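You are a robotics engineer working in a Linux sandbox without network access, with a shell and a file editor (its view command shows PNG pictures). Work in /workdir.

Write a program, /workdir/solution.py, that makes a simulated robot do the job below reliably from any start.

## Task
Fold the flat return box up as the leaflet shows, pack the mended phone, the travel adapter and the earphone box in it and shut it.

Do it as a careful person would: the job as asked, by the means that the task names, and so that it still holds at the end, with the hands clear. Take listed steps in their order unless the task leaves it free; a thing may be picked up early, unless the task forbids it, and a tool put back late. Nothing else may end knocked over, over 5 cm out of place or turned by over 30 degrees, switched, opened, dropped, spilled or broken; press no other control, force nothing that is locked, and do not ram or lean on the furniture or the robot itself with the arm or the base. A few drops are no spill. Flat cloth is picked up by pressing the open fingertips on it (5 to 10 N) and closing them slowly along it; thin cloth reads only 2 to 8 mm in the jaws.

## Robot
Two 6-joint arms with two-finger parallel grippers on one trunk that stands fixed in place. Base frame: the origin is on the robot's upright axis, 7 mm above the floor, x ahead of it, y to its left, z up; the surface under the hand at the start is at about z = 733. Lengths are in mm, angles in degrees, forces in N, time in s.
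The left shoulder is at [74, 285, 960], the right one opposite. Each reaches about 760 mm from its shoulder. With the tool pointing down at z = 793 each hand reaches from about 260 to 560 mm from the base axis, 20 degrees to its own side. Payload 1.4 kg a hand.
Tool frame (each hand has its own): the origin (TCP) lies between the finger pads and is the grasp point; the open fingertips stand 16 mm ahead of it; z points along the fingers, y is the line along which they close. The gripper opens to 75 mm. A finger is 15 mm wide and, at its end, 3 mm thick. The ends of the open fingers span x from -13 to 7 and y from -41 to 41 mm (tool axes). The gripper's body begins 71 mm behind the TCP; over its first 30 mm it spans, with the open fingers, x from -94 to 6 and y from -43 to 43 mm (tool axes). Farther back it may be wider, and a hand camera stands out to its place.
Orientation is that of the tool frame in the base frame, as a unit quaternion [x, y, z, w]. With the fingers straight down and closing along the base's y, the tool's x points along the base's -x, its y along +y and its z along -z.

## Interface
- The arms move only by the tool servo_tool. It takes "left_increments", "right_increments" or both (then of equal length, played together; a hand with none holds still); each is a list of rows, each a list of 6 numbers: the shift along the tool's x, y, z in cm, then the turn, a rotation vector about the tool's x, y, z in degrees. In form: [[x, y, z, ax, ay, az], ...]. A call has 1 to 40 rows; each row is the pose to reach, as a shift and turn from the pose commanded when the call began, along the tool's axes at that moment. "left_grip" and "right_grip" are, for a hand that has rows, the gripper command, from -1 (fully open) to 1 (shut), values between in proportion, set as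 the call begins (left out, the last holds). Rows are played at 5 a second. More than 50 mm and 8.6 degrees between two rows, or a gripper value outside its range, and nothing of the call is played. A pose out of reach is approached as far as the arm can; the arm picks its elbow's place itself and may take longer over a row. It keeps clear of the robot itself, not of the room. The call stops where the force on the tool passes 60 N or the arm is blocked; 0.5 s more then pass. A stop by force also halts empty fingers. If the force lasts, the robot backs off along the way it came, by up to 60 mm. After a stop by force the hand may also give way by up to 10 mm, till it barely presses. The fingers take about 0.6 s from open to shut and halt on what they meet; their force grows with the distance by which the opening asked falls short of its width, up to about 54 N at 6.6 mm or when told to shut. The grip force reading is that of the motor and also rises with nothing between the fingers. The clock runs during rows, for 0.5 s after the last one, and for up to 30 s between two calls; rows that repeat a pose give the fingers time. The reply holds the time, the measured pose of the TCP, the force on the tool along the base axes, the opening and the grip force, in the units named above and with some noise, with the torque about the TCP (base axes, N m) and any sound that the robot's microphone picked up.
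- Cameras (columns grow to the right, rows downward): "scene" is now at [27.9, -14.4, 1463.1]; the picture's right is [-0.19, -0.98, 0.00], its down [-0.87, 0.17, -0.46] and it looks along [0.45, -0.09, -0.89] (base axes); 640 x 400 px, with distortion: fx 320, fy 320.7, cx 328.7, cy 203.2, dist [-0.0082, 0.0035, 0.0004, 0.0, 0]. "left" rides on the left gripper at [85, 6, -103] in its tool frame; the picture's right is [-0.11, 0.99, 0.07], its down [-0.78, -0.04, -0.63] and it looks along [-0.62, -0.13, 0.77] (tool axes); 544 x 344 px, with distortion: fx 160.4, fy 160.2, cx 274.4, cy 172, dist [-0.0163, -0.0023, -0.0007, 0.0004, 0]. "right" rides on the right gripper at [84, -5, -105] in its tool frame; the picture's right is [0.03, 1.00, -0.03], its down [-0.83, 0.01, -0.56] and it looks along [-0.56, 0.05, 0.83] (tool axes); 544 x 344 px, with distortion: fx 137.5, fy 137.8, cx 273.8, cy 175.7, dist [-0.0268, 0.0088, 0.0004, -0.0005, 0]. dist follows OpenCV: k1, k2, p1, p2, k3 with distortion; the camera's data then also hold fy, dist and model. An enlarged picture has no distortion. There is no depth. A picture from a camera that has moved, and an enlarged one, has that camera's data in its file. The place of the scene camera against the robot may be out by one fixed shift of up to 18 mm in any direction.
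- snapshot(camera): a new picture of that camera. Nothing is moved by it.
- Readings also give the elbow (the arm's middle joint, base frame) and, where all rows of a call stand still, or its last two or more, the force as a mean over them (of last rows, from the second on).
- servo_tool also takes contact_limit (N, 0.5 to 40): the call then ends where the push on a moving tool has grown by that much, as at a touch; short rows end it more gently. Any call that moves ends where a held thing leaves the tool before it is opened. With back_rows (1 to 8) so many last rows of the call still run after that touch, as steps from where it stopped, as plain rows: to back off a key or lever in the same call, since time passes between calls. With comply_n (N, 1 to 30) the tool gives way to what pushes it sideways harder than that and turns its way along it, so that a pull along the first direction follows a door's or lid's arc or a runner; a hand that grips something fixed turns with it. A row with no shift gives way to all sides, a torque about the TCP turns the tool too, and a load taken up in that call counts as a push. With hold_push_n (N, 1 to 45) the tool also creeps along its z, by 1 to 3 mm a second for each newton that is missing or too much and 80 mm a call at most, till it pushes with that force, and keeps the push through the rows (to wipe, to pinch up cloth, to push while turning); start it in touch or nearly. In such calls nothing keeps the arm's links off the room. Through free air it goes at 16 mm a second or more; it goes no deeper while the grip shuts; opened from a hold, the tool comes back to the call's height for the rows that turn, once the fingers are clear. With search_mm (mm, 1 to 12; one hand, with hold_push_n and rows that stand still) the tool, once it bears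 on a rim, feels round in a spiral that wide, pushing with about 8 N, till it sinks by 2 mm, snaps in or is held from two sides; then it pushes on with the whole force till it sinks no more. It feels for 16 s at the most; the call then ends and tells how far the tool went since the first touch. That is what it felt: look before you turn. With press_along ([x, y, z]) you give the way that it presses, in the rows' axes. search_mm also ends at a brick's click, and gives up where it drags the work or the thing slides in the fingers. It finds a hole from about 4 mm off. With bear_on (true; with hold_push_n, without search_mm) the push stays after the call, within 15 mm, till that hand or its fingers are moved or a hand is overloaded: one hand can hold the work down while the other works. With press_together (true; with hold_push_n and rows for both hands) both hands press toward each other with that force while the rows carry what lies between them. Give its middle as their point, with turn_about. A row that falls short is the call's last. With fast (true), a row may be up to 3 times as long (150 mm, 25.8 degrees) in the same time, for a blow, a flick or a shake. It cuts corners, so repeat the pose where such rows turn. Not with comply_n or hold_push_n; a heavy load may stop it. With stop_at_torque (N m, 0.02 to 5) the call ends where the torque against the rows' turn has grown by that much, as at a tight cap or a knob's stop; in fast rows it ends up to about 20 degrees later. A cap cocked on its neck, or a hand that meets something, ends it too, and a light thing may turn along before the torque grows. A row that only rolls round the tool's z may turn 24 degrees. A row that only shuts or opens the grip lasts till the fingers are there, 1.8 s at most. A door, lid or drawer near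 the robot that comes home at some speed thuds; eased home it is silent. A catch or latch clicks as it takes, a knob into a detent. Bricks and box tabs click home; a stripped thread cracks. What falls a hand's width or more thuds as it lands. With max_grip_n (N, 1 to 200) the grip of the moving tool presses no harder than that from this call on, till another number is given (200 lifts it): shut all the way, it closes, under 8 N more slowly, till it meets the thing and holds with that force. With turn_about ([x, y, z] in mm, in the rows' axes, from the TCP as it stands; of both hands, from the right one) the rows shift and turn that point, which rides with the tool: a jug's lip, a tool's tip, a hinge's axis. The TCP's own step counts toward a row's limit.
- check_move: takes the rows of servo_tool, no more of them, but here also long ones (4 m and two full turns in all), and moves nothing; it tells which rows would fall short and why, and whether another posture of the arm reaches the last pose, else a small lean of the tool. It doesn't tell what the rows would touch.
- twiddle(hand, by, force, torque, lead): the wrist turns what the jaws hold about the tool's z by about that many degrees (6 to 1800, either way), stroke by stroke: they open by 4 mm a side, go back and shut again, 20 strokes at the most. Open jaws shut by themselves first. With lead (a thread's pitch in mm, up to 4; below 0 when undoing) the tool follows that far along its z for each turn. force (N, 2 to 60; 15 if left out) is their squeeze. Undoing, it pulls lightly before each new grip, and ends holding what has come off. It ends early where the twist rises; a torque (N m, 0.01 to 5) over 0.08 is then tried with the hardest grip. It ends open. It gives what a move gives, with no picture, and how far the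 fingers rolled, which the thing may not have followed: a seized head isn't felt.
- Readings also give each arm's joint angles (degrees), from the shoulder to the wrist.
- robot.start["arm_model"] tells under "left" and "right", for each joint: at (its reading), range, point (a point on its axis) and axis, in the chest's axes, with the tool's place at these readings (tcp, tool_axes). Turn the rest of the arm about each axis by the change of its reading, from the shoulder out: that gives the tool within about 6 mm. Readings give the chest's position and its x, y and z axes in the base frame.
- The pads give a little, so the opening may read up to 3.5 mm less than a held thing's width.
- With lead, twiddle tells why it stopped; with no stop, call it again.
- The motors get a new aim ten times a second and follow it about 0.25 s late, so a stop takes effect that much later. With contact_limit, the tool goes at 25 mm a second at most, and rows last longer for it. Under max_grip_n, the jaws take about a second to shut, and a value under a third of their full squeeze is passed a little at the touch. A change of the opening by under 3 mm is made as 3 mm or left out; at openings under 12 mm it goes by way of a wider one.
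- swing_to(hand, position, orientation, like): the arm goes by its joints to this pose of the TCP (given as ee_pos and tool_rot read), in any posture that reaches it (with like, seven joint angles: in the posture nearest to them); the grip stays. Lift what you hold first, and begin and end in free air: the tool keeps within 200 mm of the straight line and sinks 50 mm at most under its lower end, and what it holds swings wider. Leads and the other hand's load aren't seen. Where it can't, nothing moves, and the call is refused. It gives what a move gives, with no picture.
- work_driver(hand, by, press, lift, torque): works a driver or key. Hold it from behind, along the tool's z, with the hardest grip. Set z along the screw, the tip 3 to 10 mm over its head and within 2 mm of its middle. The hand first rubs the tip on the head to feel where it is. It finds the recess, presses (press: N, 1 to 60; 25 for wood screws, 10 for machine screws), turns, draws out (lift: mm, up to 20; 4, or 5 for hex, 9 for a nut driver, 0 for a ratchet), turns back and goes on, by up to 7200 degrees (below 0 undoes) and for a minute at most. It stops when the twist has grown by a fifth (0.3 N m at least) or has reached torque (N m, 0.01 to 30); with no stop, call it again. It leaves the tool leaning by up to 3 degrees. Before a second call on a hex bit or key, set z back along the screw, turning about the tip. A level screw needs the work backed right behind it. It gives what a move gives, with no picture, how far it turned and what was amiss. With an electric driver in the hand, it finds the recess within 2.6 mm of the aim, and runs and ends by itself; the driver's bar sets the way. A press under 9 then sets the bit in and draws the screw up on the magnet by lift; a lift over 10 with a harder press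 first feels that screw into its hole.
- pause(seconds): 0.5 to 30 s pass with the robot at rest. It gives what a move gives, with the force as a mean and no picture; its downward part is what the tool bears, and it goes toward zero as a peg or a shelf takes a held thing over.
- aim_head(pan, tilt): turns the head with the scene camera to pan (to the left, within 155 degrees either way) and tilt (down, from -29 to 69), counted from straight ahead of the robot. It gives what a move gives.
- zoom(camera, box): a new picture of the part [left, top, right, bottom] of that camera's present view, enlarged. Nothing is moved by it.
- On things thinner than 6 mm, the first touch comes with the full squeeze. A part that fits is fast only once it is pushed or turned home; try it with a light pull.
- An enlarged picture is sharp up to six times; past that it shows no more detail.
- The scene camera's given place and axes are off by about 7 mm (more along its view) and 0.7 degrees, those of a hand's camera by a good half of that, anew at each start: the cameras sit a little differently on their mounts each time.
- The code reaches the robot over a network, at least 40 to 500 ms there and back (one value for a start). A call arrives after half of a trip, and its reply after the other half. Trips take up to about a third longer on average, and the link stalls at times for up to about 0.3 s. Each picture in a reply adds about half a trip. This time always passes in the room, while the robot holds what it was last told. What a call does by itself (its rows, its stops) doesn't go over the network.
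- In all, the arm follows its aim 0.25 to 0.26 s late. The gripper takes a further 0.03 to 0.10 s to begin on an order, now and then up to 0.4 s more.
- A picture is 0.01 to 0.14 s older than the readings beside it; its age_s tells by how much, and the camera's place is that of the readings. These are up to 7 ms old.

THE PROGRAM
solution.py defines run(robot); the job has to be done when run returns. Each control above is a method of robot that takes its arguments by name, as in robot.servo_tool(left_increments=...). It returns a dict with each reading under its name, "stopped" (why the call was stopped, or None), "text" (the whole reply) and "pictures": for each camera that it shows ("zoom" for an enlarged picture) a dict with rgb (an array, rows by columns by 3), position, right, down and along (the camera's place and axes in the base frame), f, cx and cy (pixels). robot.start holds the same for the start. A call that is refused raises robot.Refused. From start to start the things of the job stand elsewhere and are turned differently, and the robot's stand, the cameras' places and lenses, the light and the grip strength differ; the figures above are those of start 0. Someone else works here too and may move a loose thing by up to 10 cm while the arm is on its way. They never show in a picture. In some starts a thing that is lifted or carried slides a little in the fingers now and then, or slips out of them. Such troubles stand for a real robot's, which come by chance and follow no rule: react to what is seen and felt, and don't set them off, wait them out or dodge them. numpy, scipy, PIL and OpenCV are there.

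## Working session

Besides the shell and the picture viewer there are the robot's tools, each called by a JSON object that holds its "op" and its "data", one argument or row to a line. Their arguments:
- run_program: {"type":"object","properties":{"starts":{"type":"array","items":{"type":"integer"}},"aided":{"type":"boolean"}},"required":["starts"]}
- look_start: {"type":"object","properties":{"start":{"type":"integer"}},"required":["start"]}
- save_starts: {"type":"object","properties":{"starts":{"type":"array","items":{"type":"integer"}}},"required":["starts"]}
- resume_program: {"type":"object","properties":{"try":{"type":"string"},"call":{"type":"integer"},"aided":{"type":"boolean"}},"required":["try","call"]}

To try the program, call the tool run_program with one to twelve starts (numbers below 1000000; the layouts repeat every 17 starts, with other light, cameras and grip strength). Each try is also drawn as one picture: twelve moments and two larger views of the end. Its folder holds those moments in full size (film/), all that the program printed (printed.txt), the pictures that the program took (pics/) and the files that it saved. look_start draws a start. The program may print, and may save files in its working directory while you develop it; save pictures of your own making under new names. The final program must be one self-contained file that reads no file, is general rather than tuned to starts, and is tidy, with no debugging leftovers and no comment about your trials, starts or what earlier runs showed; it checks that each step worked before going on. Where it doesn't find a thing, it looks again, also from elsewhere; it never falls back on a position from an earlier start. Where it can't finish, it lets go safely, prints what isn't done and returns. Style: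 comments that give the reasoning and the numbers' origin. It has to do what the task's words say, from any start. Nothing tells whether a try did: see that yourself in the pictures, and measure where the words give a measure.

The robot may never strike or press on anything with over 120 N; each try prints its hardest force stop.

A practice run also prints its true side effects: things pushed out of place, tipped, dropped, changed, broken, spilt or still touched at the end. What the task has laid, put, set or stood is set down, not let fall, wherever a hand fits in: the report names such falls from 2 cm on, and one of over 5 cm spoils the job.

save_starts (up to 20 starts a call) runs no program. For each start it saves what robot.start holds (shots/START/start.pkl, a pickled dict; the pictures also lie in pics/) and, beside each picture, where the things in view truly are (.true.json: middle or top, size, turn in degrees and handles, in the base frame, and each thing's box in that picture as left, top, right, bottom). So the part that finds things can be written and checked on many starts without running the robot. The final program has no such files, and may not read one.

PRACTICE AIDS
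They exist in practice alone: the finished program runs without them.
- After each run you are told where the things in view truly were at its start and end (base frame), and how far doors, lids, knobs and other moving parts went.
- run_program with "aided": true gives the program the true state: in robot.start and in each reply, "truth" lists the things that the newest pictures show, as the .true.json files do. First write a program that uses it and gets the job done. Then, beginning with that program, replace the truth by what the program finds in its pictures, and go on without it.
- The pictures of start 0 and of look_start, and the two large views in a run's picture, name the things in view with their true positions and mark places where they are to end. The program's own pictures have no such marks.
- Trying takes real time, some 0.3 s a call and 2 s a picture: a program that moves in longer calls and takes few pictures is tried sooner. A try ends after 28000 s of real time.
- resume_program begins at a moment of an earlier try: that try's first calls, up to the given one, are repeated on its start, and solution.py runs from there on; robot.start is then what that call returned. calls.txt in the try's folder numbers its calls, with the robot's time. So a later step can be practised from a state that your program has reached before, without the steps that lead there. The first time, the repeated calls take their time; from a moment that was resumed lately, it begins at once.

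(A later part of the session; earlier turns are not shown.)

```bash
cd /workdir && wc -l src/* exp/* *.py *.sh && cat src/job.py
```

```text
   238 src/arm.py
    32 src/dev.py
   147 src/job.py
   102 src/kin.py
   121 src/model.py
    26 exp/aid.py
    46 exp/base0.py
    68 exp/base1.py
    74 exp/base2.py
    28 exp/e1.py
    24 exp/e2.py
    12 exp/e3.py
    32 exp/e4.py
    41 exp/e5.py
    21 exp/e6.py
    21 exp/e7.py
    13 exp/e8.py
    23 exp/e9.py
    16 an1.py
    43 cal1.py
    30 cal2.py
    37 cal3.py
    42 cal4.py
    13 cal5.py
    63 dry.py
    11 ed.py
    14 geo.py
    11 mont.py
    20 off.py
    19 ortho.py
    24 reach.py
   764 solution.py
    13 stops.py
    25 t.py
    17 tr.py
     4 mk.sh
     2 sh.sh
  2237 total


# ---------------------------------------------------------------- the job
REST = 67.5          # a crease that was folded square springs back to about this angle


def attitude(heading, lean_x=0.0, lean_y=0.0, sign=1):
    """Tool axes with the camera side toward heading and the hand leaning toward +x, +y; sign -1 mirrors in y."""
    return rotv(np.radians([-sign * lean_y, lean_x, 0])) @ rot(EZ, sign * (heading - 180)) @ DOWN


def shifted(t, by):
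    return pose(t[:3, :3], t[:3, 3] + by)


class Job:
    def __init__(self, rig):
        self.rig = rig
        self.box = np.eye(4)
        self.angles = {name: 0.0 for name in FOLDS}

    def at(self, axes, point, tip=TIP):
        """The tool pose that puts its point tip at a point of the box frame."""
        return self.box @ pose(axes, np.asarray(point, float) - axes @ np.asarray(tip, float))

    def along(self, vector):
        return self.box[:3, :3] @ np.asarray(vector, float)

    def tip(self, arm):
        return apply(inv(self.box) @ arm.now, TIP)

    def travel(self, targets, height=90.0, grip=None):
        """Up, across with the fingertips at least so high over the table, and down to the targets."""
        paths = {}
        for arm, target in targets.items():
            ends = [shifted(t, EZ * max(0.0, self.box[2, 3] + height - apply(t, TIP)[2])) for t in (arm.goal, target)]
            paths[arm] = ends + [target]
        self.rig.move(paths, speed=160, push={arm: np.zeros(3) for arm in targets},
                      grip=None if grip is None else {arm: grip for arm in targets}, dwell=1)

    def let_up(self, arm, by=(0, 0, 30)):
        """Take the push off where the hand is, then move away."""
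        here = arm.stay()
        self.rig.move({arm: [here, shifted(here, self.along(by))]}, push={arm: np.zeros(3)}, speed=70)

    def hold(self, arm, x, y, force=36.0):
        """Pin the floor panel down with shut fingertips, the hand leaning out of the other's way."""
        axes = attitude(125, 5, 28, arm.sign)
        other = self.rig.other(arm)
        self.travel({arm: self.at(axes, (x, arm.sign * y, 30)),
                     other: self.at(attitude(180, 0, 15, other.sign), (-20, other.sign * 160, 90))}, grip=0)
        self.rig.move({arm: self.at(axes, (x, arm.sign * y, 0))}, speed=45)
        self.holding = self.along((0, -0.3 * arm.sign * force, -force))
        self.rig.move({arm: arm.now}, push={arm: self.holding}, dwell=1)
        self.say("hold", arm)  # DEV

    def pry(self, arm, heading, edge, inward, crease, top, push, lift, lean=(0, 0)):
        """Raise a flat panel: a fingertip presses against its cut edge and takes it up by friction."""
        rig, holder = self.rig, self.rig.other(arm)
        edge, inward = np.array([*edge, 0.0]), np.array([*inward, 0.0])
        axes = rot(np.cross(inward, EZ), 2.5) @ attitude(heading, 0, lean[0], arm.sign)
        self.travel({arm: self.at(axes, edge - 9 * inward + 25 * EZ)}, grip=0)
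        rig.move({arm: self.at(axes, edge - 9 * inward - 2 * EZ)}, speed=40, dwell=1)
        self.say("land", arm)  # DEV
        brace = self.holding * (0.5, 0.5, 1) - self.along(0.6 * push * inward)
        rig.move({arm: shifted(arm.stay(), self.along(2 * inward - EZ)), holder: holder.goal},
                 push={arm: self.along(4 * inward - 8 * EZ), holder: brace})
        rig.move({arm: arm.goal}, grip={arm: 14}, dwell=4)
        self.say("open", arm)  # DEV
        start = self.tip(arm)
        arm.stay()
        _, point, axis, _ = PANELS[crease]
        path, forces = [self.at(axes, start + inward)], [self.along(push * inward - 7 * EZ)]
        for angle in np.r_[0.5, 2, 5, np.arange(10, top + 1, 5)]:
            turn = turn_about(axis, (*point, 0), angle)
            tilt = (lean[1] - lean[0]) * np.clip((angle - 10) / (top - 10), 0, 1)
            path.append(self.at(rot(EX, -arm.sign * tilt) @ axes, start + apply(turn, edge) - edge))
            forces.append(self.along(turn[:3, :3] @ (push * inward + lift * min(1.0, 0.1 + angle / 22) * EZ)))
        for k in range(0, len(path), 3):  # DEV
            rig.move({arm: path[k:k + 3]}, push={arm: forces[k:k + 3]}, speed=60)
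            self.say("pry", arm)  # DEV
        self.let_up(arm, turn[:3, :3] @ (-22 * inward - 8 * EZ))
        self.say("let go", arm)  # DEV

    def fold_side(self, arm):
        s, name = arm.sign, arm.name + " side"
        if self.angles[name] < 15:
            self.pry(arm, 180, (0, s * 140.6), (0, -s), name, 45, 10.0, 5.5)

        def place(angle, radius=31.0):
            return self.at(attitude(180, 0, np.clip(65 - 0.3 * angle, 20, 35), s),
                           (0, s * HALF_Y, CARD / 2) + rot(EX, s * angle) @ (0, s * radius, -3))
        self.travel({arm: place(9, 62)}, height=0)
        steps = [(12, 42, 0, 0), (25, 35, 4, 3), (45, 31, 3, 5), (70, 30, 1, 6), (95, 30, 1, 6), (115, 30, 1, 6.5), (138, 30, 1, 7)]
        self.rig.move({arm: [place(a, r) for a, r, _, _ in steps]},
                      push={arm: [self.along(rot(EX, s * a) @ (0, -s * inward, turning)) for a, _, inward, turning in steps]}, speed=45)
        self.say("side", arm)  # DEV
        self.rig.take(self.rig.robot.pause(seconds=10))
        self.rig.move({arm: [place(110), place(80), place(50, 35), place(40, 60)]}, push={arm: np.zeros(3)}, speed=70)
        self.say("side free", arm)  # DEV

    def fold_ear(self, arm, end):
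        s, e = arm.sign, -1 if end == "front" else 1
        side, name = arm.name + " side", f"{arm.name} {end} ear"
        path, forces = [], []
        for angle in (-35, 0, 25, 50, 75, 100, 118, 135):
            part = np.clip(angle / 100, 0, 1)
            axes = attitude(50, 0, 22 - 12 * part, s) if e < 0 else attitude(180 - 45 * part, -20, 25 - 10 * part, s)
            panel = panel_poses({side: self.angles[side] - 6 * part, name: angle * (1 if e < 0 else 0.92)})[name]
            path.append(self.at(axes, apply(panel, (e * 106, s * 120, -5))))
            forces.append(self.along(panel[:3, 2] * 2.0 * (angle > 0)))
        self.travel({arm: path[0]}, height=80)
        self.rig.move({arm: path[1:]}, push={arm: forces[1:]}, speed=70, dwell=1)
        self.say("ear", arm)  # DEV
        self.rig.take(self.rig.robot.pause(seconds=5))
        self.rig.move({arm: path[-3:1:-1]}, push={arm: np.zeros(3)}, speed=90)
        self.say("ear free", arm)  # DEV

    def raise_front(self, arm):
        self.pry(arm, 90, (-176, arm.sign * 54), (1, 0), "inner", 50, 13.0, 6.0, (10, 22))

    def roll_front(self, arm):
        rig, s = self.rig, arm.sign
        y = s * 55

        def place(x, z, width, lean=0.0):
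            # The finger on the box's inner side does the pushing.
            return self.at(attitude(90, lean, 25, s), (x, y, z), (0, s * width / 2, 16))
        self.travel({arm: place(-192, 8, 0, -12)}, height=0, grip=0)
        path = [(-172, 10, -15), (-155, 40, -18), (-125, 62, -20), (-100, 76, -20)]
        rig.move({arm: [place(x, z, 0, lean) for x, z, lean in path]}, push={arm: self.along((3, 0, 0))}, speed=60)
        self.say("front up", arm)  # DEV
        for x, z, width, lean, force in ((-85, 82, 26, -20, (2, 0, 0)), (-68, 86, 52, -20, (3, 0, 0)), (-50, 86, 52, -18, (3, 0, -1)),
                                         (-36, 76, 52, -16, (3, 0, -4)), (-29, 62, 52, -14, (3, 0, -6)), (-29, 47, 48, -10, (3, 0, -9)),
                                         (-34, 35, 42, -6, (3, 0, -10)), (-43, 25, 32, -3, (4, 0, -10)), (-54, 20, 21, 0, (4, 0, -8)),
                                         (-68, 18, 0, 0, (4, 0, -8))):
            rig.move({arm: place(x, z, width, lean)}, push={arm: self.along(force)}, grip={arm: width}, speed=45)
            self.say("roll", arm)  # DEV
            if width in (48, 32): self.pic()  # DEV
        rig.move({arm: arm.now}, push={arm: self.along((3, 0, -15))}, dwell=2)
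        self.say("press", arm)  # DEV
        self.pic()  # DEV
        rig.move({arm: arm.now}, push={arm: np.zeros(3)})
        rig.move({arm: arm.goal}, grip={arm: 40}, dwell=2)
        self.let_up(arm, (0, 0, 70))
        self.say("off", arm)  # DEV
        self.pic()  # DEV
```

```bash
cd /workdir && cat src/arm.py src/model.py
```

```text
# ---------------------------------------------------------------- arms
DOWN = np.diag([-1.0, 1.0, -1.0])            # fingers straight down, closing along y
TIP = np.array([0.0, 0.0, 16.0])             # the fingertips in the tool frame
OPEN = 75.0
# The joints act as springs (N m per radian): a lead of J^T F / stiffness gives the force F within a fifth.
STIFFNESS = np.array([80, 80, 80, 10, 10, 10.0])
# Degrees by which a joint trails its aim through friction; first guess, refined from each free move.
FRICTION = np.array([0.3, 1.15, 0.9, 0.7, 0.55, 0.55])
# Expected size of the reading's errors: joint zeros (degrees), place of the arm's foot (mm), camera mount
# (mm, degrees) and sag (degrees per N m).
ERROR_SIZE = np.r_[[1, 1, 1, 4, 3, 3], [15] * 3, [3] * 3, [0.4] * 3, [0.01, 0.15, 0.15, 0.7, 1, 0.1]]
ERROR_MEAN = np.r_[np.zeros(15), [0, 0.06, 0.05, 0.5, 0.9, 0]]


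class Failed(Exception):
    """A step that could not be done."""


class Arm:
    """One arm: maps true poses to the motors' readings, and keeps track of what it was told."""

    def __init__(self, name, start):
        self.name = name
        self.sign = 1 if name == "left" else -1
        self.kin = Kinematics(start["arm_model"][name], np.array(start["chest position"]))
        self.errors = ERROR_MEAN.copy()
        self.sightings = []
        self.read(start)
        self.mount = inv(self.reading) @ View(start["pictures"][name]).given
        self.commanded = self.reading
        self.q_goal = self.q.copy()
        self.slide = np.zeros(6)             # -1..1: the way each joint last moved
        self.push = np.zeros(3)              # force that the fingertips are asked to exert
        self.trim = np.zeros(6)
        self.lag_sums = np.tile(np.diag([3.0, 6.0]), (6, 1, 1)), np.c_[3.0 * FRICTION, np.zeros(6)]

    def read(self, reply):
        self.reading = pose(Rotation.from_quat(reply[self.name + "_tool_rot"]).as_matrix(), reply[self.name + "_ee_pos"])
        q = np.array(reply[self.name + "_joint angles"], float)[REAL]
        # The angles are rounded to 0.1 degrees; the position reading is finer.
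        t, j = self.kin.jacobian(q)
        j = np.radians(j[:3])
        self.q = q + j.T @ np.linalg.solve(j @ j.T + 3 * np.eye(3), self.reading[:3, 3] - t[:3, 3])
        self.force = np.array(reply[self.name + "_force"], float)
        self.width = float(reply[self.name + "_width"])

    def gravity(self, q):
        """Rough torque of the arm's own weight on each joint (N m); only its shape matters."""
        t, p, a = self.kin.chain(q)
        centres = np.array([p[0], (p[1] + p[2]) / 2, (p[2] + p[3]) / 2, p[4], p[5], apply(t, (-44, 0, -95))])
        mass = np.array([0, 1.5, 1.0, 0.45, 0.4, 0.6])
        moment = np.cumsum((centres * mass[:, None])[::-1], 0)[::-1] - p * np.cumsum(mass[::-1])[::-1, None]
        return 0.00981 * (moment[:, 0] * a[:, 1] - moment[:, 1] * a[:, 0])

    def true_pose(self, q, errors=None, load=None):
        e = self.errors if errors is None else errors
        t = self.kin.forward(q + e[:6] + e[15:] * (self.gravity(q) if load is None else load))
        t[:3, 3] += e[6:9]
        return t

    def solve(self, target, near=None):
        """Motor angles that truly put the tool at the target, or None."""
        near = self.q_goal if near is None else near
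        q = self.kin.inverse(pose(target[:3, :3], target[:3, 3] - self.errors[6:9]), near + self.errors[:6])
        return None if q is None else q - self.errors[:6] - self.errors[15:] * self.gravity(q - self.errors[:6])

    def margin(self, q):
        """Degrees to the nearest joint stop, by the reading or in truth."""
        return -90.0 if q is None else min(self.kin.margin(q), self.kin.margin(q + self.errors[:6]))

    @property
    def now(self):
        return self.true_pose(self.q)

    @property
    def goal(self):
        return self.true_pose(self.q_goal)

    def stay(self):
        """Take the place where the arm has come to rest as its goal."""
        self.q_goal = self.q.copy()
        return self.now

    def camera(self, q):
        return self.true_pose(q) @ self.mount @ twist(self.errors[9:15])

    def lag(self):
        """Per joint: degrees lost to friction, and a constant lag."""
        return np.linalg.solve(self.lag_sums[0], self.lag_sums[1][..., None])[..., 0].T

    def friction_scale(self, q):
        """The shoulder's friction grows with its load, by about 8 percent per N m."""
        scale = np.ones(6)
        scale[1] = 1 + 0.08 * (abs(self.gravity(q)[1]) - 10)
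        return scale

    def aim(self, q, push):
        """Take q as the next goal; returns the pose to command so that the arm gets there despite friction."""
        self.slide = np.clip(self.slide + (q - self.q_goal) / 0.15, -1, 1)
        self.q_goal, self.push = q, push
        t, j = self.kin.jacobian(q)
        torque = (j[:3].T @ push + j[3:].T @ np.cross(t[:3, :3] @ TIP, push)) / 1000
        friction, constant = self.lag()
        self.q_aim = q + friction * self.friction_scale(q) * self.slide + constant + self.trim \
            + np.degrees(torque / STIFFNESS)
        self.q_aim = np.clip(self.q_aim, self.kin.range[:, 0] + 0.7, self.kin.range[:, 1] - 0.7)
        return self.kin.forward(self.q_aim)

    def learn_friction(self, moved):
        """After a move through free air, what the joints still lack is their friction."""
        x = np.c_[self.slide * self.friction_scale(self.q), np.ones(6)]
        use = moved & (np.abs(self.q - self.q_goal) < 1.2)
        self.lag_sums[0][use] += (x[:, :, None] * x[:, None, :])[use]
        self.lag_sums[1][use] += (x * (self.q_aim - self.q)[:, None])[use]

    def calibrate(self):
        """Fit the errors to all sightings (motor angles, true camera pose, its covariance)."""
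        loads = [self.gravity(s[0]) for s in self.sightings]
        # The joints' play (about 0.7 mm, 0.15 degrees at the camera) adds to each picture's own uncertainty.
        play = np.diag([0.7] * 3 + [0.15] * 3) ** 2
        white = [np.linalg.inv(np.linalg.cholesky(s[2] + play)) for s in self.sightings]

        def residuals(z):
            e = ERROR_MEAN + z * ERROR_SIZE
            mount = self.mount @ twist(e[9:15])
            d = [inv(s[1]) @ self.true_pose(s[0], e, g) @ mount for s, g in zip(self.sightings, loads)]
            return np.array([w @ np.r_[t[:3, 3], np.degrees(cv2.Rodrigues(t[:3, :3])[0].ravel())] for w, t in zip(white, d)])

        z = (self.errors - ERROR_MEAN) / ERROR_SIZE
        for turn in range(5):
            r = residuals(z)
            weight = np.repeat(1 / (1 + (r ** 2).sum(1) / (1e6 if turn < 2 else 30)), 6)
            j = np.stack([(residuals(z + 0.01 * e) - r).ravel() / 0.01 for e in np.eye(len(z))], 1)
            z = z - np.linalg.solve(j.T @ (j * weight[:, None]) + np.eye(len(z)), j.T @ (weight * r.ravel()) + z)
        self.errors = ERROR_MEAN + z * ERROR_SIZE
        return np.sqrt((residuals(z) ** 2).mean(1))


class Rig:
    """Both arms and the cameras."""

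    def __init__(self, robot):
        self.robot = robot
        self.left, self.right = Arm("left", robot.start), Arm("right", robot.start)
        self.arms = (self.left, self.right)
        self.heard = ""

    def other(self, arm):
        return self.right if arm is self.left else self.left

    def take(self, reply):
        for arm in self.arms:
            arm.read(reply)
        self.heard += " ".join(line for line in reply["text"].splitlines() if "sound" in line or "hear" in line)

    def play(self, aims, grips=None, **options):
        """Send one commanded pose per row for each arm named."""
        count = max(len(rows) for rows in aims.values())
        for first in range(0, count, 40):
            call = dict(options)
            for arm, rows in aims.items():
                rows = (rows + rows[-1:] * count)[first:min(first + 40, count)]
                steps = [inv(arm.commanded) @ t for t in rows]
                call[arm.name + "_increments"] = [np.r_[t[:3, 3] / 10, np.degrees(rotvec_of(t[:3, :3]))].tolist() for t in steps]
                if grips and arm in grips:
                    call[arm.name + "_grip"] = float(np.clip(1 - 2 * grips[arm] / OPEN, -1, 1))
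                if any(d > 48 or a > 8.3 for d, a in map(gap, [arm.commanded] + rows, rows)):
                    call["fast"] = True      # friction leads that change sign can lengthen a row
                arm.commanded = rows[-1]
            reply = self.robot.servo_tool(**call)
            self.take(reply)
            if reply["stopped"] or any("out of reach" in key for key in reply):
                self.robot.note("STOP", reply["stopped"], [reply[k] for k in reply if "out of reach" in k])  # DEV
                if STRICT: raise Failed("stop")  # DEV
                for arm in aims:
                    arm.commanded, arm.q_goal, arm.push = arm.reading, arm.q.copy(), np.zeros(3)
                return False
        return True

    def move(self, paths, speed=110.0, push=None, grip=None, dwell=0, free=False, **options):
        """Move arms through true poses at so many mm/s. paths, push and grip are dicts by arm.

        push is one force, or one for each pose of the path; it stays until another is given.
        """
        aims, moved = {}, {}
        for arm, path in paths.items():
            path = [path] if isinstance(path, np.ndarray) else list(path)
            forces = np.broadcast_to(np.asarray((push or {}).get(arm, arm.push), float), (len(path), 3))
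            rows, a, fa, q = [], arm.goal, arm.push, arm.q_goal
            for b, fb in zip(path, forces):
                distance, angle = gap(a, b)
                n = max(1, int(np.ceil(max(distance / (speed / 5), angle / 5, np.linalg.norm(fb - fa) / 4) - 0.01)))
                for s in np.arange(1, n + 1) / n:
                    q = arm.solve(blend(a, b, s), q)
                    if arm.kin.margin(q) < 0:
                        raise Failed(f"the {arm.name} arm cannot reach a pose")
                    rows.append((q, fa + (fb - fa) * s))
                a, fa = b, fb
            aims[arm] = rows
        for arm, rows in aims.items():
            track = np.array([arm.q_goal] + [r[0] for r in rows])
            arm.trim = np.where(np.abs(track - track[0]).max(0) > 2, 0, arm.trim)
            last = track[-1] - track[max(0, len(track) - 4)]
            moved[arm] = (np.abs(last) > 1) & ((track[-1] - track[-2]) * np.sign(last) > 0.2)
            aims[arm] = [arm.aim(*r) for r in rows + rows[-1:] * dwell]
        done = self.play(aims, grip, **options)
        if done and free and dwell:
            for arm in aims:
                arm.learn_friction(moved[arm])
        return done

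    def settle(self, arm, within=1.5):
        """In free air: nudge the joints that rest off their goal."""
        for _ in range(3):
            if np.linalg.norm(apply(arm.now, TIP) - apply(arm.goal, TIP)) < within:
                return
            lack = arm.q_goal - arm.q
            off = np.abs(lack) > np.array([0.1, 0.1, 0.12, 0.25, 0.25, 0.5])
            same = off & (np.sign(lack) == arm.slide)
            arm.trim = np.where(same, np.clip(arm.trim + lack, -1, 1), np.where(off, 0, arm.trim))
            arm.slide = np.where(off, np.sign(lack), arm.slide)
            # A joint at rest holds half as much again as a sliding one: one row of extra lead breaks it loose.
            kick = 0.5 * FRICTION * arm.slide * off
            last = arm.aim(arm.q_goal, arm.push)
            self.play({arm: [arm.kin.forward(arm.q_aim + kick), last, last]})

    def hand_view(self, arm, box=None):
        """A picture of the hand's camera, placed by the calibrated arm."""
        if box is None:
            view = View(self.robot.snapshot(camera=arm.name)["pictures"][arm.name])
        else:
            view = View(self.robot.zoom(camera=arm.name, box=box)["pictures"]["zoom"])
        q = arm.kin.inverse(view.given @ inv(arm.mount), arm.q)
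        view.q = arm.q if q is None else q
        view.pose = arm.camera(view.q)
        return view


# ---------------------------------------------------------------- the box
# Box frame: origin on the table under the middle of the floor panel, x toward the lid, y to the left, z up.
# The die-cut (mm) was measured in enlarged pictures of the flat blank.
CARD = 3.0
HALF_X, HALF_Y, WALL = 71.5, 91.5, 49.2


def _both_halves(points):
    return points + [(x, -y) for x, y in points[::-1]]


def _panels():
    """name: (parent, a point of the crease, the axis of the fold, the flat outline counter-clockwise)."""
    p = {"floor": (None, None, None, _both_halves([(71.5, 91.5), (-71.5, 91.5)])),
         "front": ("floor", (-71.5, 0), EY, _both_halves([(-71.5, 92.8), (-120.7, 92.8)])),
         "top": ("front", (-120.7, 0), EY, _both_halves([(-120.7, 88.6), (-127.4, 88.6)])),
         "inner": ("top", (-127.4, 0), EY, _both_halves([(-127.4, 88.6), (-174.3, 85.6), (-174.3, 67.5), (-177.3, 65.5),
                                                         (-177.3, 35), (-174.3, 33)])),
         "back": ("floor", (71.5, 0), -EY, _both_halves([(121, 91.5), (71.5, 91.5)])),
         "lid": ("back", (121, 0), -EY, _both_halves([(253.5, 87.2), (121, 87.2)])),
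         "flap": ("lid", (253.5, 0), -EY, _both_halves([(293.5, 72), (253.5, 82)]))}
    for s, side in ((1, "left"), (-1, "right")):
        def half(points):
            return [(x, s * y) for x, y in points][::s]
        p[side + " side"] = ("floor", (0, s * 91.5), s * EX, half([(68.5, 91.5), (68.5, 140.6), (-68.5, 140.6), (-68.5, 91.5)]))
        p[side + " front ear"] = (side + " side", (-68.3, 0), EY,
                                  half([(-68.3, 94.7), (-68.3, 138.5), (-108.3, 138.5), (-128, 128.3), (-128, 94.7)]))
        p[side + " back ear"] = (side + " side", (68.3, 0), -EY,
                                 half([(125.3, 94.8), (125.3, 128.4), (105.7, 138.5), (68.3, 138.5), (68.3, 94.8)]))
        p[side + " wing"] = ("lid", (0, s * 87.2), s * EX,
                             half([(247.3, 87.2), (232.5, 127.7), (172.4, 127.7), (156.6, 120), (143.7, 111.5), (135, 103.5),
                                   (129, 94.5), (127.5, 87.2)]))
    return p


PANELS = _panels()
FOLDS = [n for n in PANELS if n != "floor"]
SLOTS = [[(-67, y0), (-67, y1), (-62.3, y1), (-62.3, y0)] for y0, y1 in ((32, 68.6), (-68.6, -32))]


def panel_poses(angles):
    """Each panel's motion from its place in the flat blank, in the box frame."""
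    out = {}
    for name, (parent, point, axis, _) in PANELS.items():
        out[name] = np.eye(4) if parent is None else \
            out[parent] @ turn_about(axis, (*point, CARD / 2), angles.get(name, 0.0))
    return out


def _cut_edges(spacing=4.0):
    """Points along the cut edges of each panel, with their outward normals."""
    out = {}
    outlines = {n: np.array(v[3], np.float32) for n, v in PANELS.items()}
    for name, outline in outlines.items():
        rows = []
        for k, loop in enumerate([outline] + ([np.array(s) for s in SLOTS] if name == "floor" else [])):
            for a, b in zip(loop, np.roll(loop, -1, 0)):
                length = np.linalg.norm(b - a)
                normal = np.array([b[1] - a[1], a[0] - b[0]]) / length
                count = int((length - 3) / spacing)
                for i in range(count):
                    p = a + (b - a) * (0.5 + (i - (count - 1) / 2) * spacing / length)
                    probe = tuple(float(v) for v in p + 0.8 * normal)
                    if k or all(cv2.pointPolygonTest(o, probe, False) < 0 for o in outlines.values()):
                        rows.append([*p, CARD / 2, *normal, 0])
        out[name] = np.array(rows).reshape(-1, 6)
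    return out


CUT_EDGES = _cut_edges()


# ---------------------------------------------------------------- cameras
class View:
    """A picture with its lens and the pose of its camera (x right, y down, z along)."""

    def __init__(self, picture):
        self.rgb = np.asarray(picture["rgb"], np.float32)
        self.f = np.array([picture["f"], picture.get("fy", picture["f"])], float)
        self.centre = np.array([picture["cx"], picture["cy"]], float)
        self.dist = np.array(picture.get("dist", np.zeros(5)), float)
        axes = np.array([picture["right"], picture["down"], picture["along"]], float).T
        self.given = pose(Rotation.from_matrix(axes).as_matrix(), picture["position"])
        self.pose = self.given
        self.size = np.array(self.rgb.shape[1::-1])

    def project(self, points, camera=None):
        """Pixels of points; those behind the camera or far outside its view come out far off the picture."""
        c = apply(inv(self.pose if camera is None else camera), points)
        z = np.maximum(c[..., 2], 1e-3)
        x, y = c[..., 0] / z, c[..., 1] / z
        k1, k2, p1, p2 = self.dist[:4]
        r2 = np.minimum(x * x + y * y, 6.0)
        k = 1 + k1 * r2 + k2 * r2 * r2
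        near = r2 < 6.0
        return np.stack([x * k + near * (2 * p1 * x * y + p2 * (r2 + 2 * x * x)),
                         y * k + near * (2 * p2 * x * y + p1 * (r2 + 2 * y * y))], -1) * self.f + self.centre

    def rays(self, pixels):
        matrix = np.array([[self.f[0], 0, self.centre[0]], [0, self.f[1], self.centre[1]], [0, 0, 1]])
        xy = cv2.undistortPoints(np.asarray(pixels, float).reshape(-1, 1, 2), matrix, self.dist).reshape(-1, 2)
        return np.c_[xy, np.ones(len(xy))] @ self.pose[:3, :3].T

    def on_plane(self, pixels, z):
        d = self.rays(pixels)
        return self.pose[:3, 3] + d * ((z - self.pose[2, 3]) / d[:, 2:])

    def inside(self, pixels, border=2):
        return ((pixels > border) & (pixels < self.size - 1 - border)).all(-1)


def sample(image, pixels):
    p = np.clip(pixels, -10, 3000).astype(np.float32)
    return cv2.remap(image, p[..., 0], p[..., 1], cv2.INTER_LINEAR, borderMode=cv2.BORDER_REPLICATE)


def twist(v):
    """A small motion from three shifts (mm) and three turns (degrees)."""
    return pose(rotv(np.radians(v[3:6])), v[:3])
```

```bash
cd /workdir && cat src/kin.py src/dev.py exp/base2.py exp/aid.py exp/e7.py mk.sh sh.sh
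```

```text
import numpy as np
import cv2
from scipy.spatial.transform import Rotation


def unit(v):
    v = np.asarray(v, float)
    return v / np.linalg.norm(v)


def rotv(v):
    """Rotation matrix of a rotation vector in radians."""
    return cv2.Rodrigues(np.asarray(v, float).reshape(3, 1))[0]


def rot(axis, deg):
    return rotv(unit(axis) * np.radians(deg))


def rotvec_of(m):
    return Rotation.from_matrix(m).as_rotvec()


def pose(r=np.eye(3), p=(0, 0, 0)):
    t = np.eye(4)
    t[:3, :3] = r
    t[:3, 3] = p
    return t


def inv(t):
    return pose(t[:3, :3].T, -t[:3, :3].T @ t[:3, 3])


def apply(t, pts):
    return np.asarray(pts, float) @ t[:3, :3].T + t[:3, 3]


def turn_about(axis, point, deg):
    r = rot(axis, deg)
    return pose(r, np.asarray(point, float) - r @ np.asarray(point, float))


def blend(a, b, s):
    return pose(a[:3, :3] @ rotv(s * rotvec_of(a[:3, :3].T @ b[:3, :3])), a[:3, 3] * (1 - s) + b[:3, 3] * s)


def gap(a, b):
    """Distance (mm) and angle (degrees) between two poses."""
    c = (np.trace(a[:3, :3].T @ b[:3, :3]) - 1) / 2
    return np.linalg.norm(a[:3, 3] - b[:3, 3]), np.degrees(np.arccos(np.clip(c, -1, 1)))


EX, EY, EZ = np.eye(3)
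REAL = [0, 1, 3, 4, 5, 6]      # the third of the seven joint readings is a dummy


class Kinematics:
    """One arm as robot.start["arm_model"] describes it, in the base frame."""

    def __init__(self, model, chest):
        self.at = np.array(model["at"])[REAL]
        self.range = np.array(model["range"])[REAL]
        self.point = np.array(model["point"])[REAL] + chest
        self.axis = np.array([unit(model["axis"][i]) for i in REAL])
        axes = Rotation.from_matrix(np.array(model["tool_axes"]).T).as_matrix()
        self.tool = pose(axes, np.array(model["tcp"]) + chest)

    def chain(self, q):
        """Tool pose, and each joint's point and axis, at joint angles q."""
        t, points, axes = np.eye(4), [], []
        for p, a, d in zip(self.point, self.axis, np.radians(q - self.at)):
            points.append(t[:3, :3] @ p + t[:3, 3])
            axes.append(t[:3, :3] @ a)
            r = rotv(a * d)
            t = t @ pose(r, p - r @ p)
        return t @ self.tool, np.array(points), np.array(axes)

    def forward(self, q):
        return self.chain(q)[0]

    def jacobian(self, q):
        t, points, axes = self.chain(q)
        return t, np.vstack([np.cross(axes, t[:3, 3] - points).T, axes.T])

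    def inverse(self, target, q):
        """Joint angles near q that give the pose (ranges are not applied), or None."""
        q = np.array(q, float)
        w = np.array([1, 1, 1, 200, 200, 200.0])
        for _ in range(40):
            t, j = self.jacobian(q)
            e = np.r_[target[:3, 3] - t[:3, 3], cv2.Rodrigues(target[:3, :3] @ t[:3, :3].T)[0].ravel()] * w
            if np.abs(e).max() < 0.02:
                return q
            j = j * w[:, None]
            step = np.degrees(np.linalg.solve(j.T @ j + 4.0 * np.eye(6), j.T @ e))
            q += step * min(1.0, 20.0 / np.abs(step).max())
        return None

    def margin(self, q):
        """Degrees left to the nearest joint stop."""
        return -90.0 if q is None else float(np.minimum(q - self.range[:, 0], self.range[:, 1] - q).min())

import pickle, time, traceback
class Rec:
    """dev only: records calls"""
    def __init__(s, robot):
        s.r=robot; s.start=robot.start; s.Refused=robot.Refused; s.log=[('start',{},s.strip(robot.start),None)]; s.tag=None; s.truth={}; s.upd(robot.start); s.txt=[]
    def strip(s,r):
        o={k:v for k,v in r.items() if k!='pictures'}
        o['pictures']={c:{k:v for k,v in p.items() if k!='rgb'} for c,p in r.get('pictures',{}).items()}
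        return o
    def upd(s,r):
        s.seen=set()
        for t in r.get('truth') or []:
            n=t['name'].replace('flat return box ','').replace('flat return box','box'); s.truth[n]=t; s.seen.add(n)
    def __getattr__(s,n):
        f=getattr(s.r,n)
        def g(**k):
            r=f(**k); s.log.append((n,k,s.strip(r),s.tag)); s.upd(r); return r
        return g
    def note(s,*a):
        s.txt.append('[%d] '%(len(s.log)-1)+' '.join(str(np.round(x,1).tolist()) if isinstance(x,(np.ndarray,float)) else str(x) for x in a))
    def angles(s):
        return ' '.join('%s=%.0f'%(''.join(w[0] for w in n.split()) if n!='lid' else 'lid',s.truth[n]['now']) for n in sorted(s.seen) if 'now' in s.truth[n] and abs(s.truth[n]['now'])>0.5)
    def save(s):
        pickle.dump(s.log,open('log.pkl','wb')); open('notes.txt','w').write('\n'.join(s.txt)+'\n')
def run(robot):
    global REC
    REC=Rec(robot)
    try: main(REC)
    except Exception:
        import sys; e=sys.exc_info(); REC.txt.append('EXC %r '%e[1]+' '.join(f.name+':%d'%f.lineno for f in traceback.extract_tb(e[2])))
    REC.save()

ALL=np.vstack(list(CUT_EDGES.values()))
def flat_edges(v,cam,rng):
    P=ALL[:,:3].copy(); N=ALL[:,3:]
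    facing=((cam[:3,3]-P)*N).sum(1)>0
    P[:,2]=np.where(facing,1.9,3)
    u=v.project(P,cam); t=v.project(P+np.cross(EZ,N),cam)-u; n=np.c_[t[:,1],-t[:,0]]; n/=np.linalg.norm(n,axis=1)[:,None]+1e-9
    n*=np.sign(((v.project(P+N,cam)-u)*n).sum(1))[:,None]
    s=np.arange(-rng-3,rng+3.01,.5)
    pr=sample(v.rgb,u[:,None]+s[None,:,None]*n[:,None])
    f=pr[...,0]-pr[...,2]; g=f[:,:-4]-f[:,4:]; sg=s[2:-2]
    sc=g*np.exp(-.5*(sg/rng)**2); sc[:,:4]=0; sc[:,-4:]=0
    k=np.clip(sc.argmax(1),4,len(sg)-5); I=np.arange(len(k))
    w=np.clip(g[I[:,None],k[:,None]+np.arange(-4,5)]-.2*g[I,k][:,None],0,None)
    d=sg[k]+(w*np.arange(-4,5)*.5).sum(1)/(w.sum(1)+1e-9)
    out=pr[I,k+2+5]; ins=pr[I,k+2-5]
    ok=v.inside(u+d[:,None]*n,4)&v.inside(u,2)&(g[I,k]>12)&(out[:,2]>ins[:,2]*1.05)
    return P[ok],(u+d[:,None]*n)[ok],n[ok]
def flat_fit(v,cam,coarse):
    if coarse:
        f=cv2.GaussianBlur(v.rgb[...,0]-v.rgb[...,2],(0,0),2.5); best=(-1e9,)
        for roll in (-6,-3,0,3,6):
            c=cam@twist(np.array([0,0,0,0,0,roll]))
            for ax in np.arange(-14,14.1,1.4):
                for ay in np.arange(-11.2,11.3,1.4):
                    cc=c@twist(np.array([0,0,0,ax,ay,0])); u=v.project(np.stack([ALL[::2,:3]-8*ALL[::2,3:],ALL[::2,:3]+8*ALL[::2,3:]]),cc)
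                    x=sample(f,u); sc=((x[0]-x[1])*v.inside(u).all(0)).sum()
                    if sc>best[0]: best=(sc,cc)
        cam=best[1]
    for rng in (10,8,5,3,2,2):
        P,u,n=flat_edges(v,cam,rng)
        for it in range(3):
            res=lambda x:((v.project(P,cam@twist(x))-u)*n).sum(1)
            r=res(np.zeros(6)); J=np.stack([(res(e*.01)-r)/.01 for e in np.eye(6)],1)
            w=1/(1+(r/(rng*.25))**2); H=J.T@(J*w[:,None])
            cam=cam@twist(-np.linalg.solve(H+np.eye(6)*rng*rng*.01,J.T@(w*r)))
    return cam,np.linalg.inv(H+1e-6*np.eye(6))*.25,(len(r),round(float(np.median(abs(r))),2))
def boxT(robot):
    b=robot.truth['box']; return pose(rot(EZ,b['yaw']+90),np.array(b['centre'])-[0,0,1.5])
def tip(B,R,p,t=(0,0,16)):
    return B@pose(R,np.array(p,float)-R@np.array(t,float))
PARK={'left':pose(DOWN,(290,330,900)),'right':pose(DOWN,(270,-380,900))}
def calib(G,B):
    B0=pose(np.eye(3),B[:3,3])
    G.move({a:PARK[a.name] for a in G.arms},grip={a:0 for a in G.arms})
    for a in G.arms:
        s=a.sign
        for k,(p,tx,ty,roll) in enumerate([((-20,20,90),0,0,0),((-30,110,70),35,0,0),((-70,60,70),10,-25,60),((20,30,70),10,10,-70),((-40,-50,70),20,-10,20),((60,100,80),-5,5,-30),((-110,20,60),0,-20,0)]):
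            t=tip(B0,rot(EX,-s*tx)@rot(EY,ty)@rot(EZ,-s*roll)@DOWN,np.array(p)*[1,s,1])
            if a.margin(a.solve(t))<4: continue
            G.move({a:t},dwell=2,free=True); v=G.hand_view(a)
            cam,cov,ql=flat_fit(v,inv(B)@v.pose,k<2); a.sightings.append((v.q,B@cam,cov)); r=a.calibrate()
        G.robot.note(a.name,r,a.errors,a.lag())
        G.move({a:PARK[a.name]},dwell=2,free=True)
def show(G,a,tag=''):
    R=G.robot; b=R.truth['box']; Bi=inv(boxT(R)); p=apply(a.now,TIP)
    R.note(tag,a.name[0],'tip',apply(Bi,p),'e',Bi[:3,:3]@(p-apply(a.goal,TIP)),'F',Bi[:3,:3]@a.force,'w%.0f'%a.width,R.angles(),' '.join(str(int(v)) for v in b['centre']+[b['yaw'],b['tilt']]),G.heard); G.heard=''
def zoom_at(G,P,half):
    v=G.scene0; u,w_=v.project(np.array(P)); w=half*v.f[0]/((np.asarray(P)-v.pose[:3,3])@v.pose[:3,2]); h=w*0.625
    return G.robot.zoom(camera='scene',box=[int(max(0,u-w)),int(max(0,w_-h)),int(min(640,u+w)),int(min(400,w_+h))])['pictures']['zoom']
import base64,zlib
def checkpoint(G,name):
    G.take(G.robot.pause(seconds=0.5))
    st={'arms':[{k:(v if k!='kin' else v.__dict__) for k,v in a.__dict__.items()} for a in G.arms],'scene0':{k:v for k,v in G.scene0.__dict__.items() if k!='rgb'},'truth':G.robot.truth}
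    open('ck_%s.txt'%name,'w').write('\nSTATE=%r\n'%base64.b64encode(zlib.compress(pickle.dumps(st)))); G.robot.note('CHECKPOINT',name)
def begin(robot):
    if 'STATE' not in globals():
        G=Rig(robot); G.scene0=View(robot.start['pictures']['scene']); calib(G,boxT(robot)); robot.snapshot(camera='scene'); checkpoint(G,'cal'); return G
    st=pickle.loads(zlib.decompress(base64.b64decode(STATE)))
    def mk(c,d):
        o=c.__new__(c); o.__dict__.update(d); return o
    arms=[mk(Arm,{**d,'kin':mk(Kinematics,d['kin'])}) for d in st['arms']]
    robot.truth={**st['truth'],**robot.truth}
    return mk(Rig,dict(robot=robot,left=arms[0],right=arms[1],arms=tuple(arms),heard='',scene0=mk(View,st['scene0'])))

TN={'front':'front wall','top':'wall top','inner':'inner wall','back':'back wall','flap':'lid flap','left wing':'left lid wing','right wing':'right lid wing'}
def true_look(J,*a,**k):
    R=J.rig.robot; J.box=boxT(R)
    for n in FOLDS:
        t=R.truth.get(TN.get(n,n))
        if t: J.angles[n]=t['now']
def _say(J,tag,a=None):
    R=J.rig.robot; b=R.truth['box']; d=inv(J.box)@boxT(R); G=J.rig
    A={n:round(R.truth[n]['now']) for n in R.seen if 'now' in R.truth[n]}; old=J.__dict__.setdefault('_old',{})
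    ch=' '.join('%s=%d'%(''.join(w[0] for w in n.split()) if n!='lid' else 'lid',v) for n,v in sorted(A.items()) if v!=old.get(n,0)); old.update(A)
    I=lambda v:','.join('%.0f'%x for x in v)
    off=np.r_[d[:3,3],np.degrees(rotvec_of(d[:3,:3]))[2],b['tilt']]
    R.note(tag,*([a.name[0],I(J.tip(a)),'F',I(J.box[:3,:3].T@a.force),'w%.0f'%a.width] if a else []),ch,'BOX '+I(off) if abs(off).max()>1.5 else '',G.heard[J.__dict__.get('_h',0):]); J._h=len(G.heard)
Job.say=_say
Job.pic=lambda J,p=(0,0,30),half=170: zoom_at(J.rig,apply(J.box,p),half)
def drag(J,to):
    G=J.rig; ax={a:attitude(180,0,20,a.sign) for a in G.arms}
    J.travel({a:J.at(ax[a],(0,a.sign*80,30)) for a in G.arms},grip=0)
    G.move({a:J.at(ax[a],(0,a.sign*80,0)) for a in G.arms},speed=45)
    G.move({a:a.now for a in G.arms},push={a:(0,0,-5) for a in G.arms},dwell=1)
    P={a:[blend(J.box,to,s)@inv(J.box)@a.now for s in np.linspace(.1,1,10)] for a in G.arms}
    G.move(P,push={a:4*unit(P[a][-1][:3,3]-P[a][0][:3,3])-5*EZ for a in G.arms},speed=50,dwell=1)
    for a in G.arms: J.say('drag',a)
    if DRY: G.robot.truth['box'].update(centre=list(to[:3,3]+[0,0,1.5]),yaw=-90)
    G.move({a:[a.now,shifted(a.now,40*EZ)] for a in G.arms},push={a:(0,0,0) for a in G.arms})

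def main(robot):
    G=begin(robot); L,R=G.arms; J=Job(G); true_look(J)
    if J.angles['front']>3: J.roll_front(L); return checkpoint(G,'tray')
    if J.angles['left side']>50:
        J.let_up(R); J.hold(R,18,28); true_look(J); return front(J)
    drag(J,pose(np.eye(3),(430,-10,J.box[2,3]))); true_look(J); robot.note(J.box[:3,3])
    for a in (L,R):
        J.hold(G.other(a),-3,10); true_look(J)
        J.fold_side(a); true_look(J)
        if J.angles[a.name+' side']<60 and not DRY: return
        if DRY: J.angles[a.name+' side']=76
        for e in ('front','back'): J.fold_ear(a,e)
        J.let_up(G.other(a))
    J.hold(R,18,28); true_look(J); J.pic(); checkpoint(G,'ears')
    front(J)
def front(J):
    L=J.rig.left
    J.raise_front(L); J.pic(); true_look(J)
    if J.angles['front']<3 and not DRY: return
    checkpoint(J.rig,'front'); J.roll_front(L); checkpoint(J.rig,'tray')
#!/bin/bash
cd /workdir
(cat src/kin.py src/model.py src/arm.py src/job.py src/dev.py exp/base2.py exp/aid.py; echo "DRY=False; STRICT=True"; cat "$@") > /workdir/solution.py
python3 -m py_compile /workdir/solution.py
#!/bin/bash
cd /workdir; d=$(ls -d runs/*|tail -1); echo $d; cat $d/notes.txt; ls $d/pics/*zoom.png >/dev/null 2>&1 && python3 mont.py ${1:-4} ${2:-360} $d/pics/*zoom.png
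```

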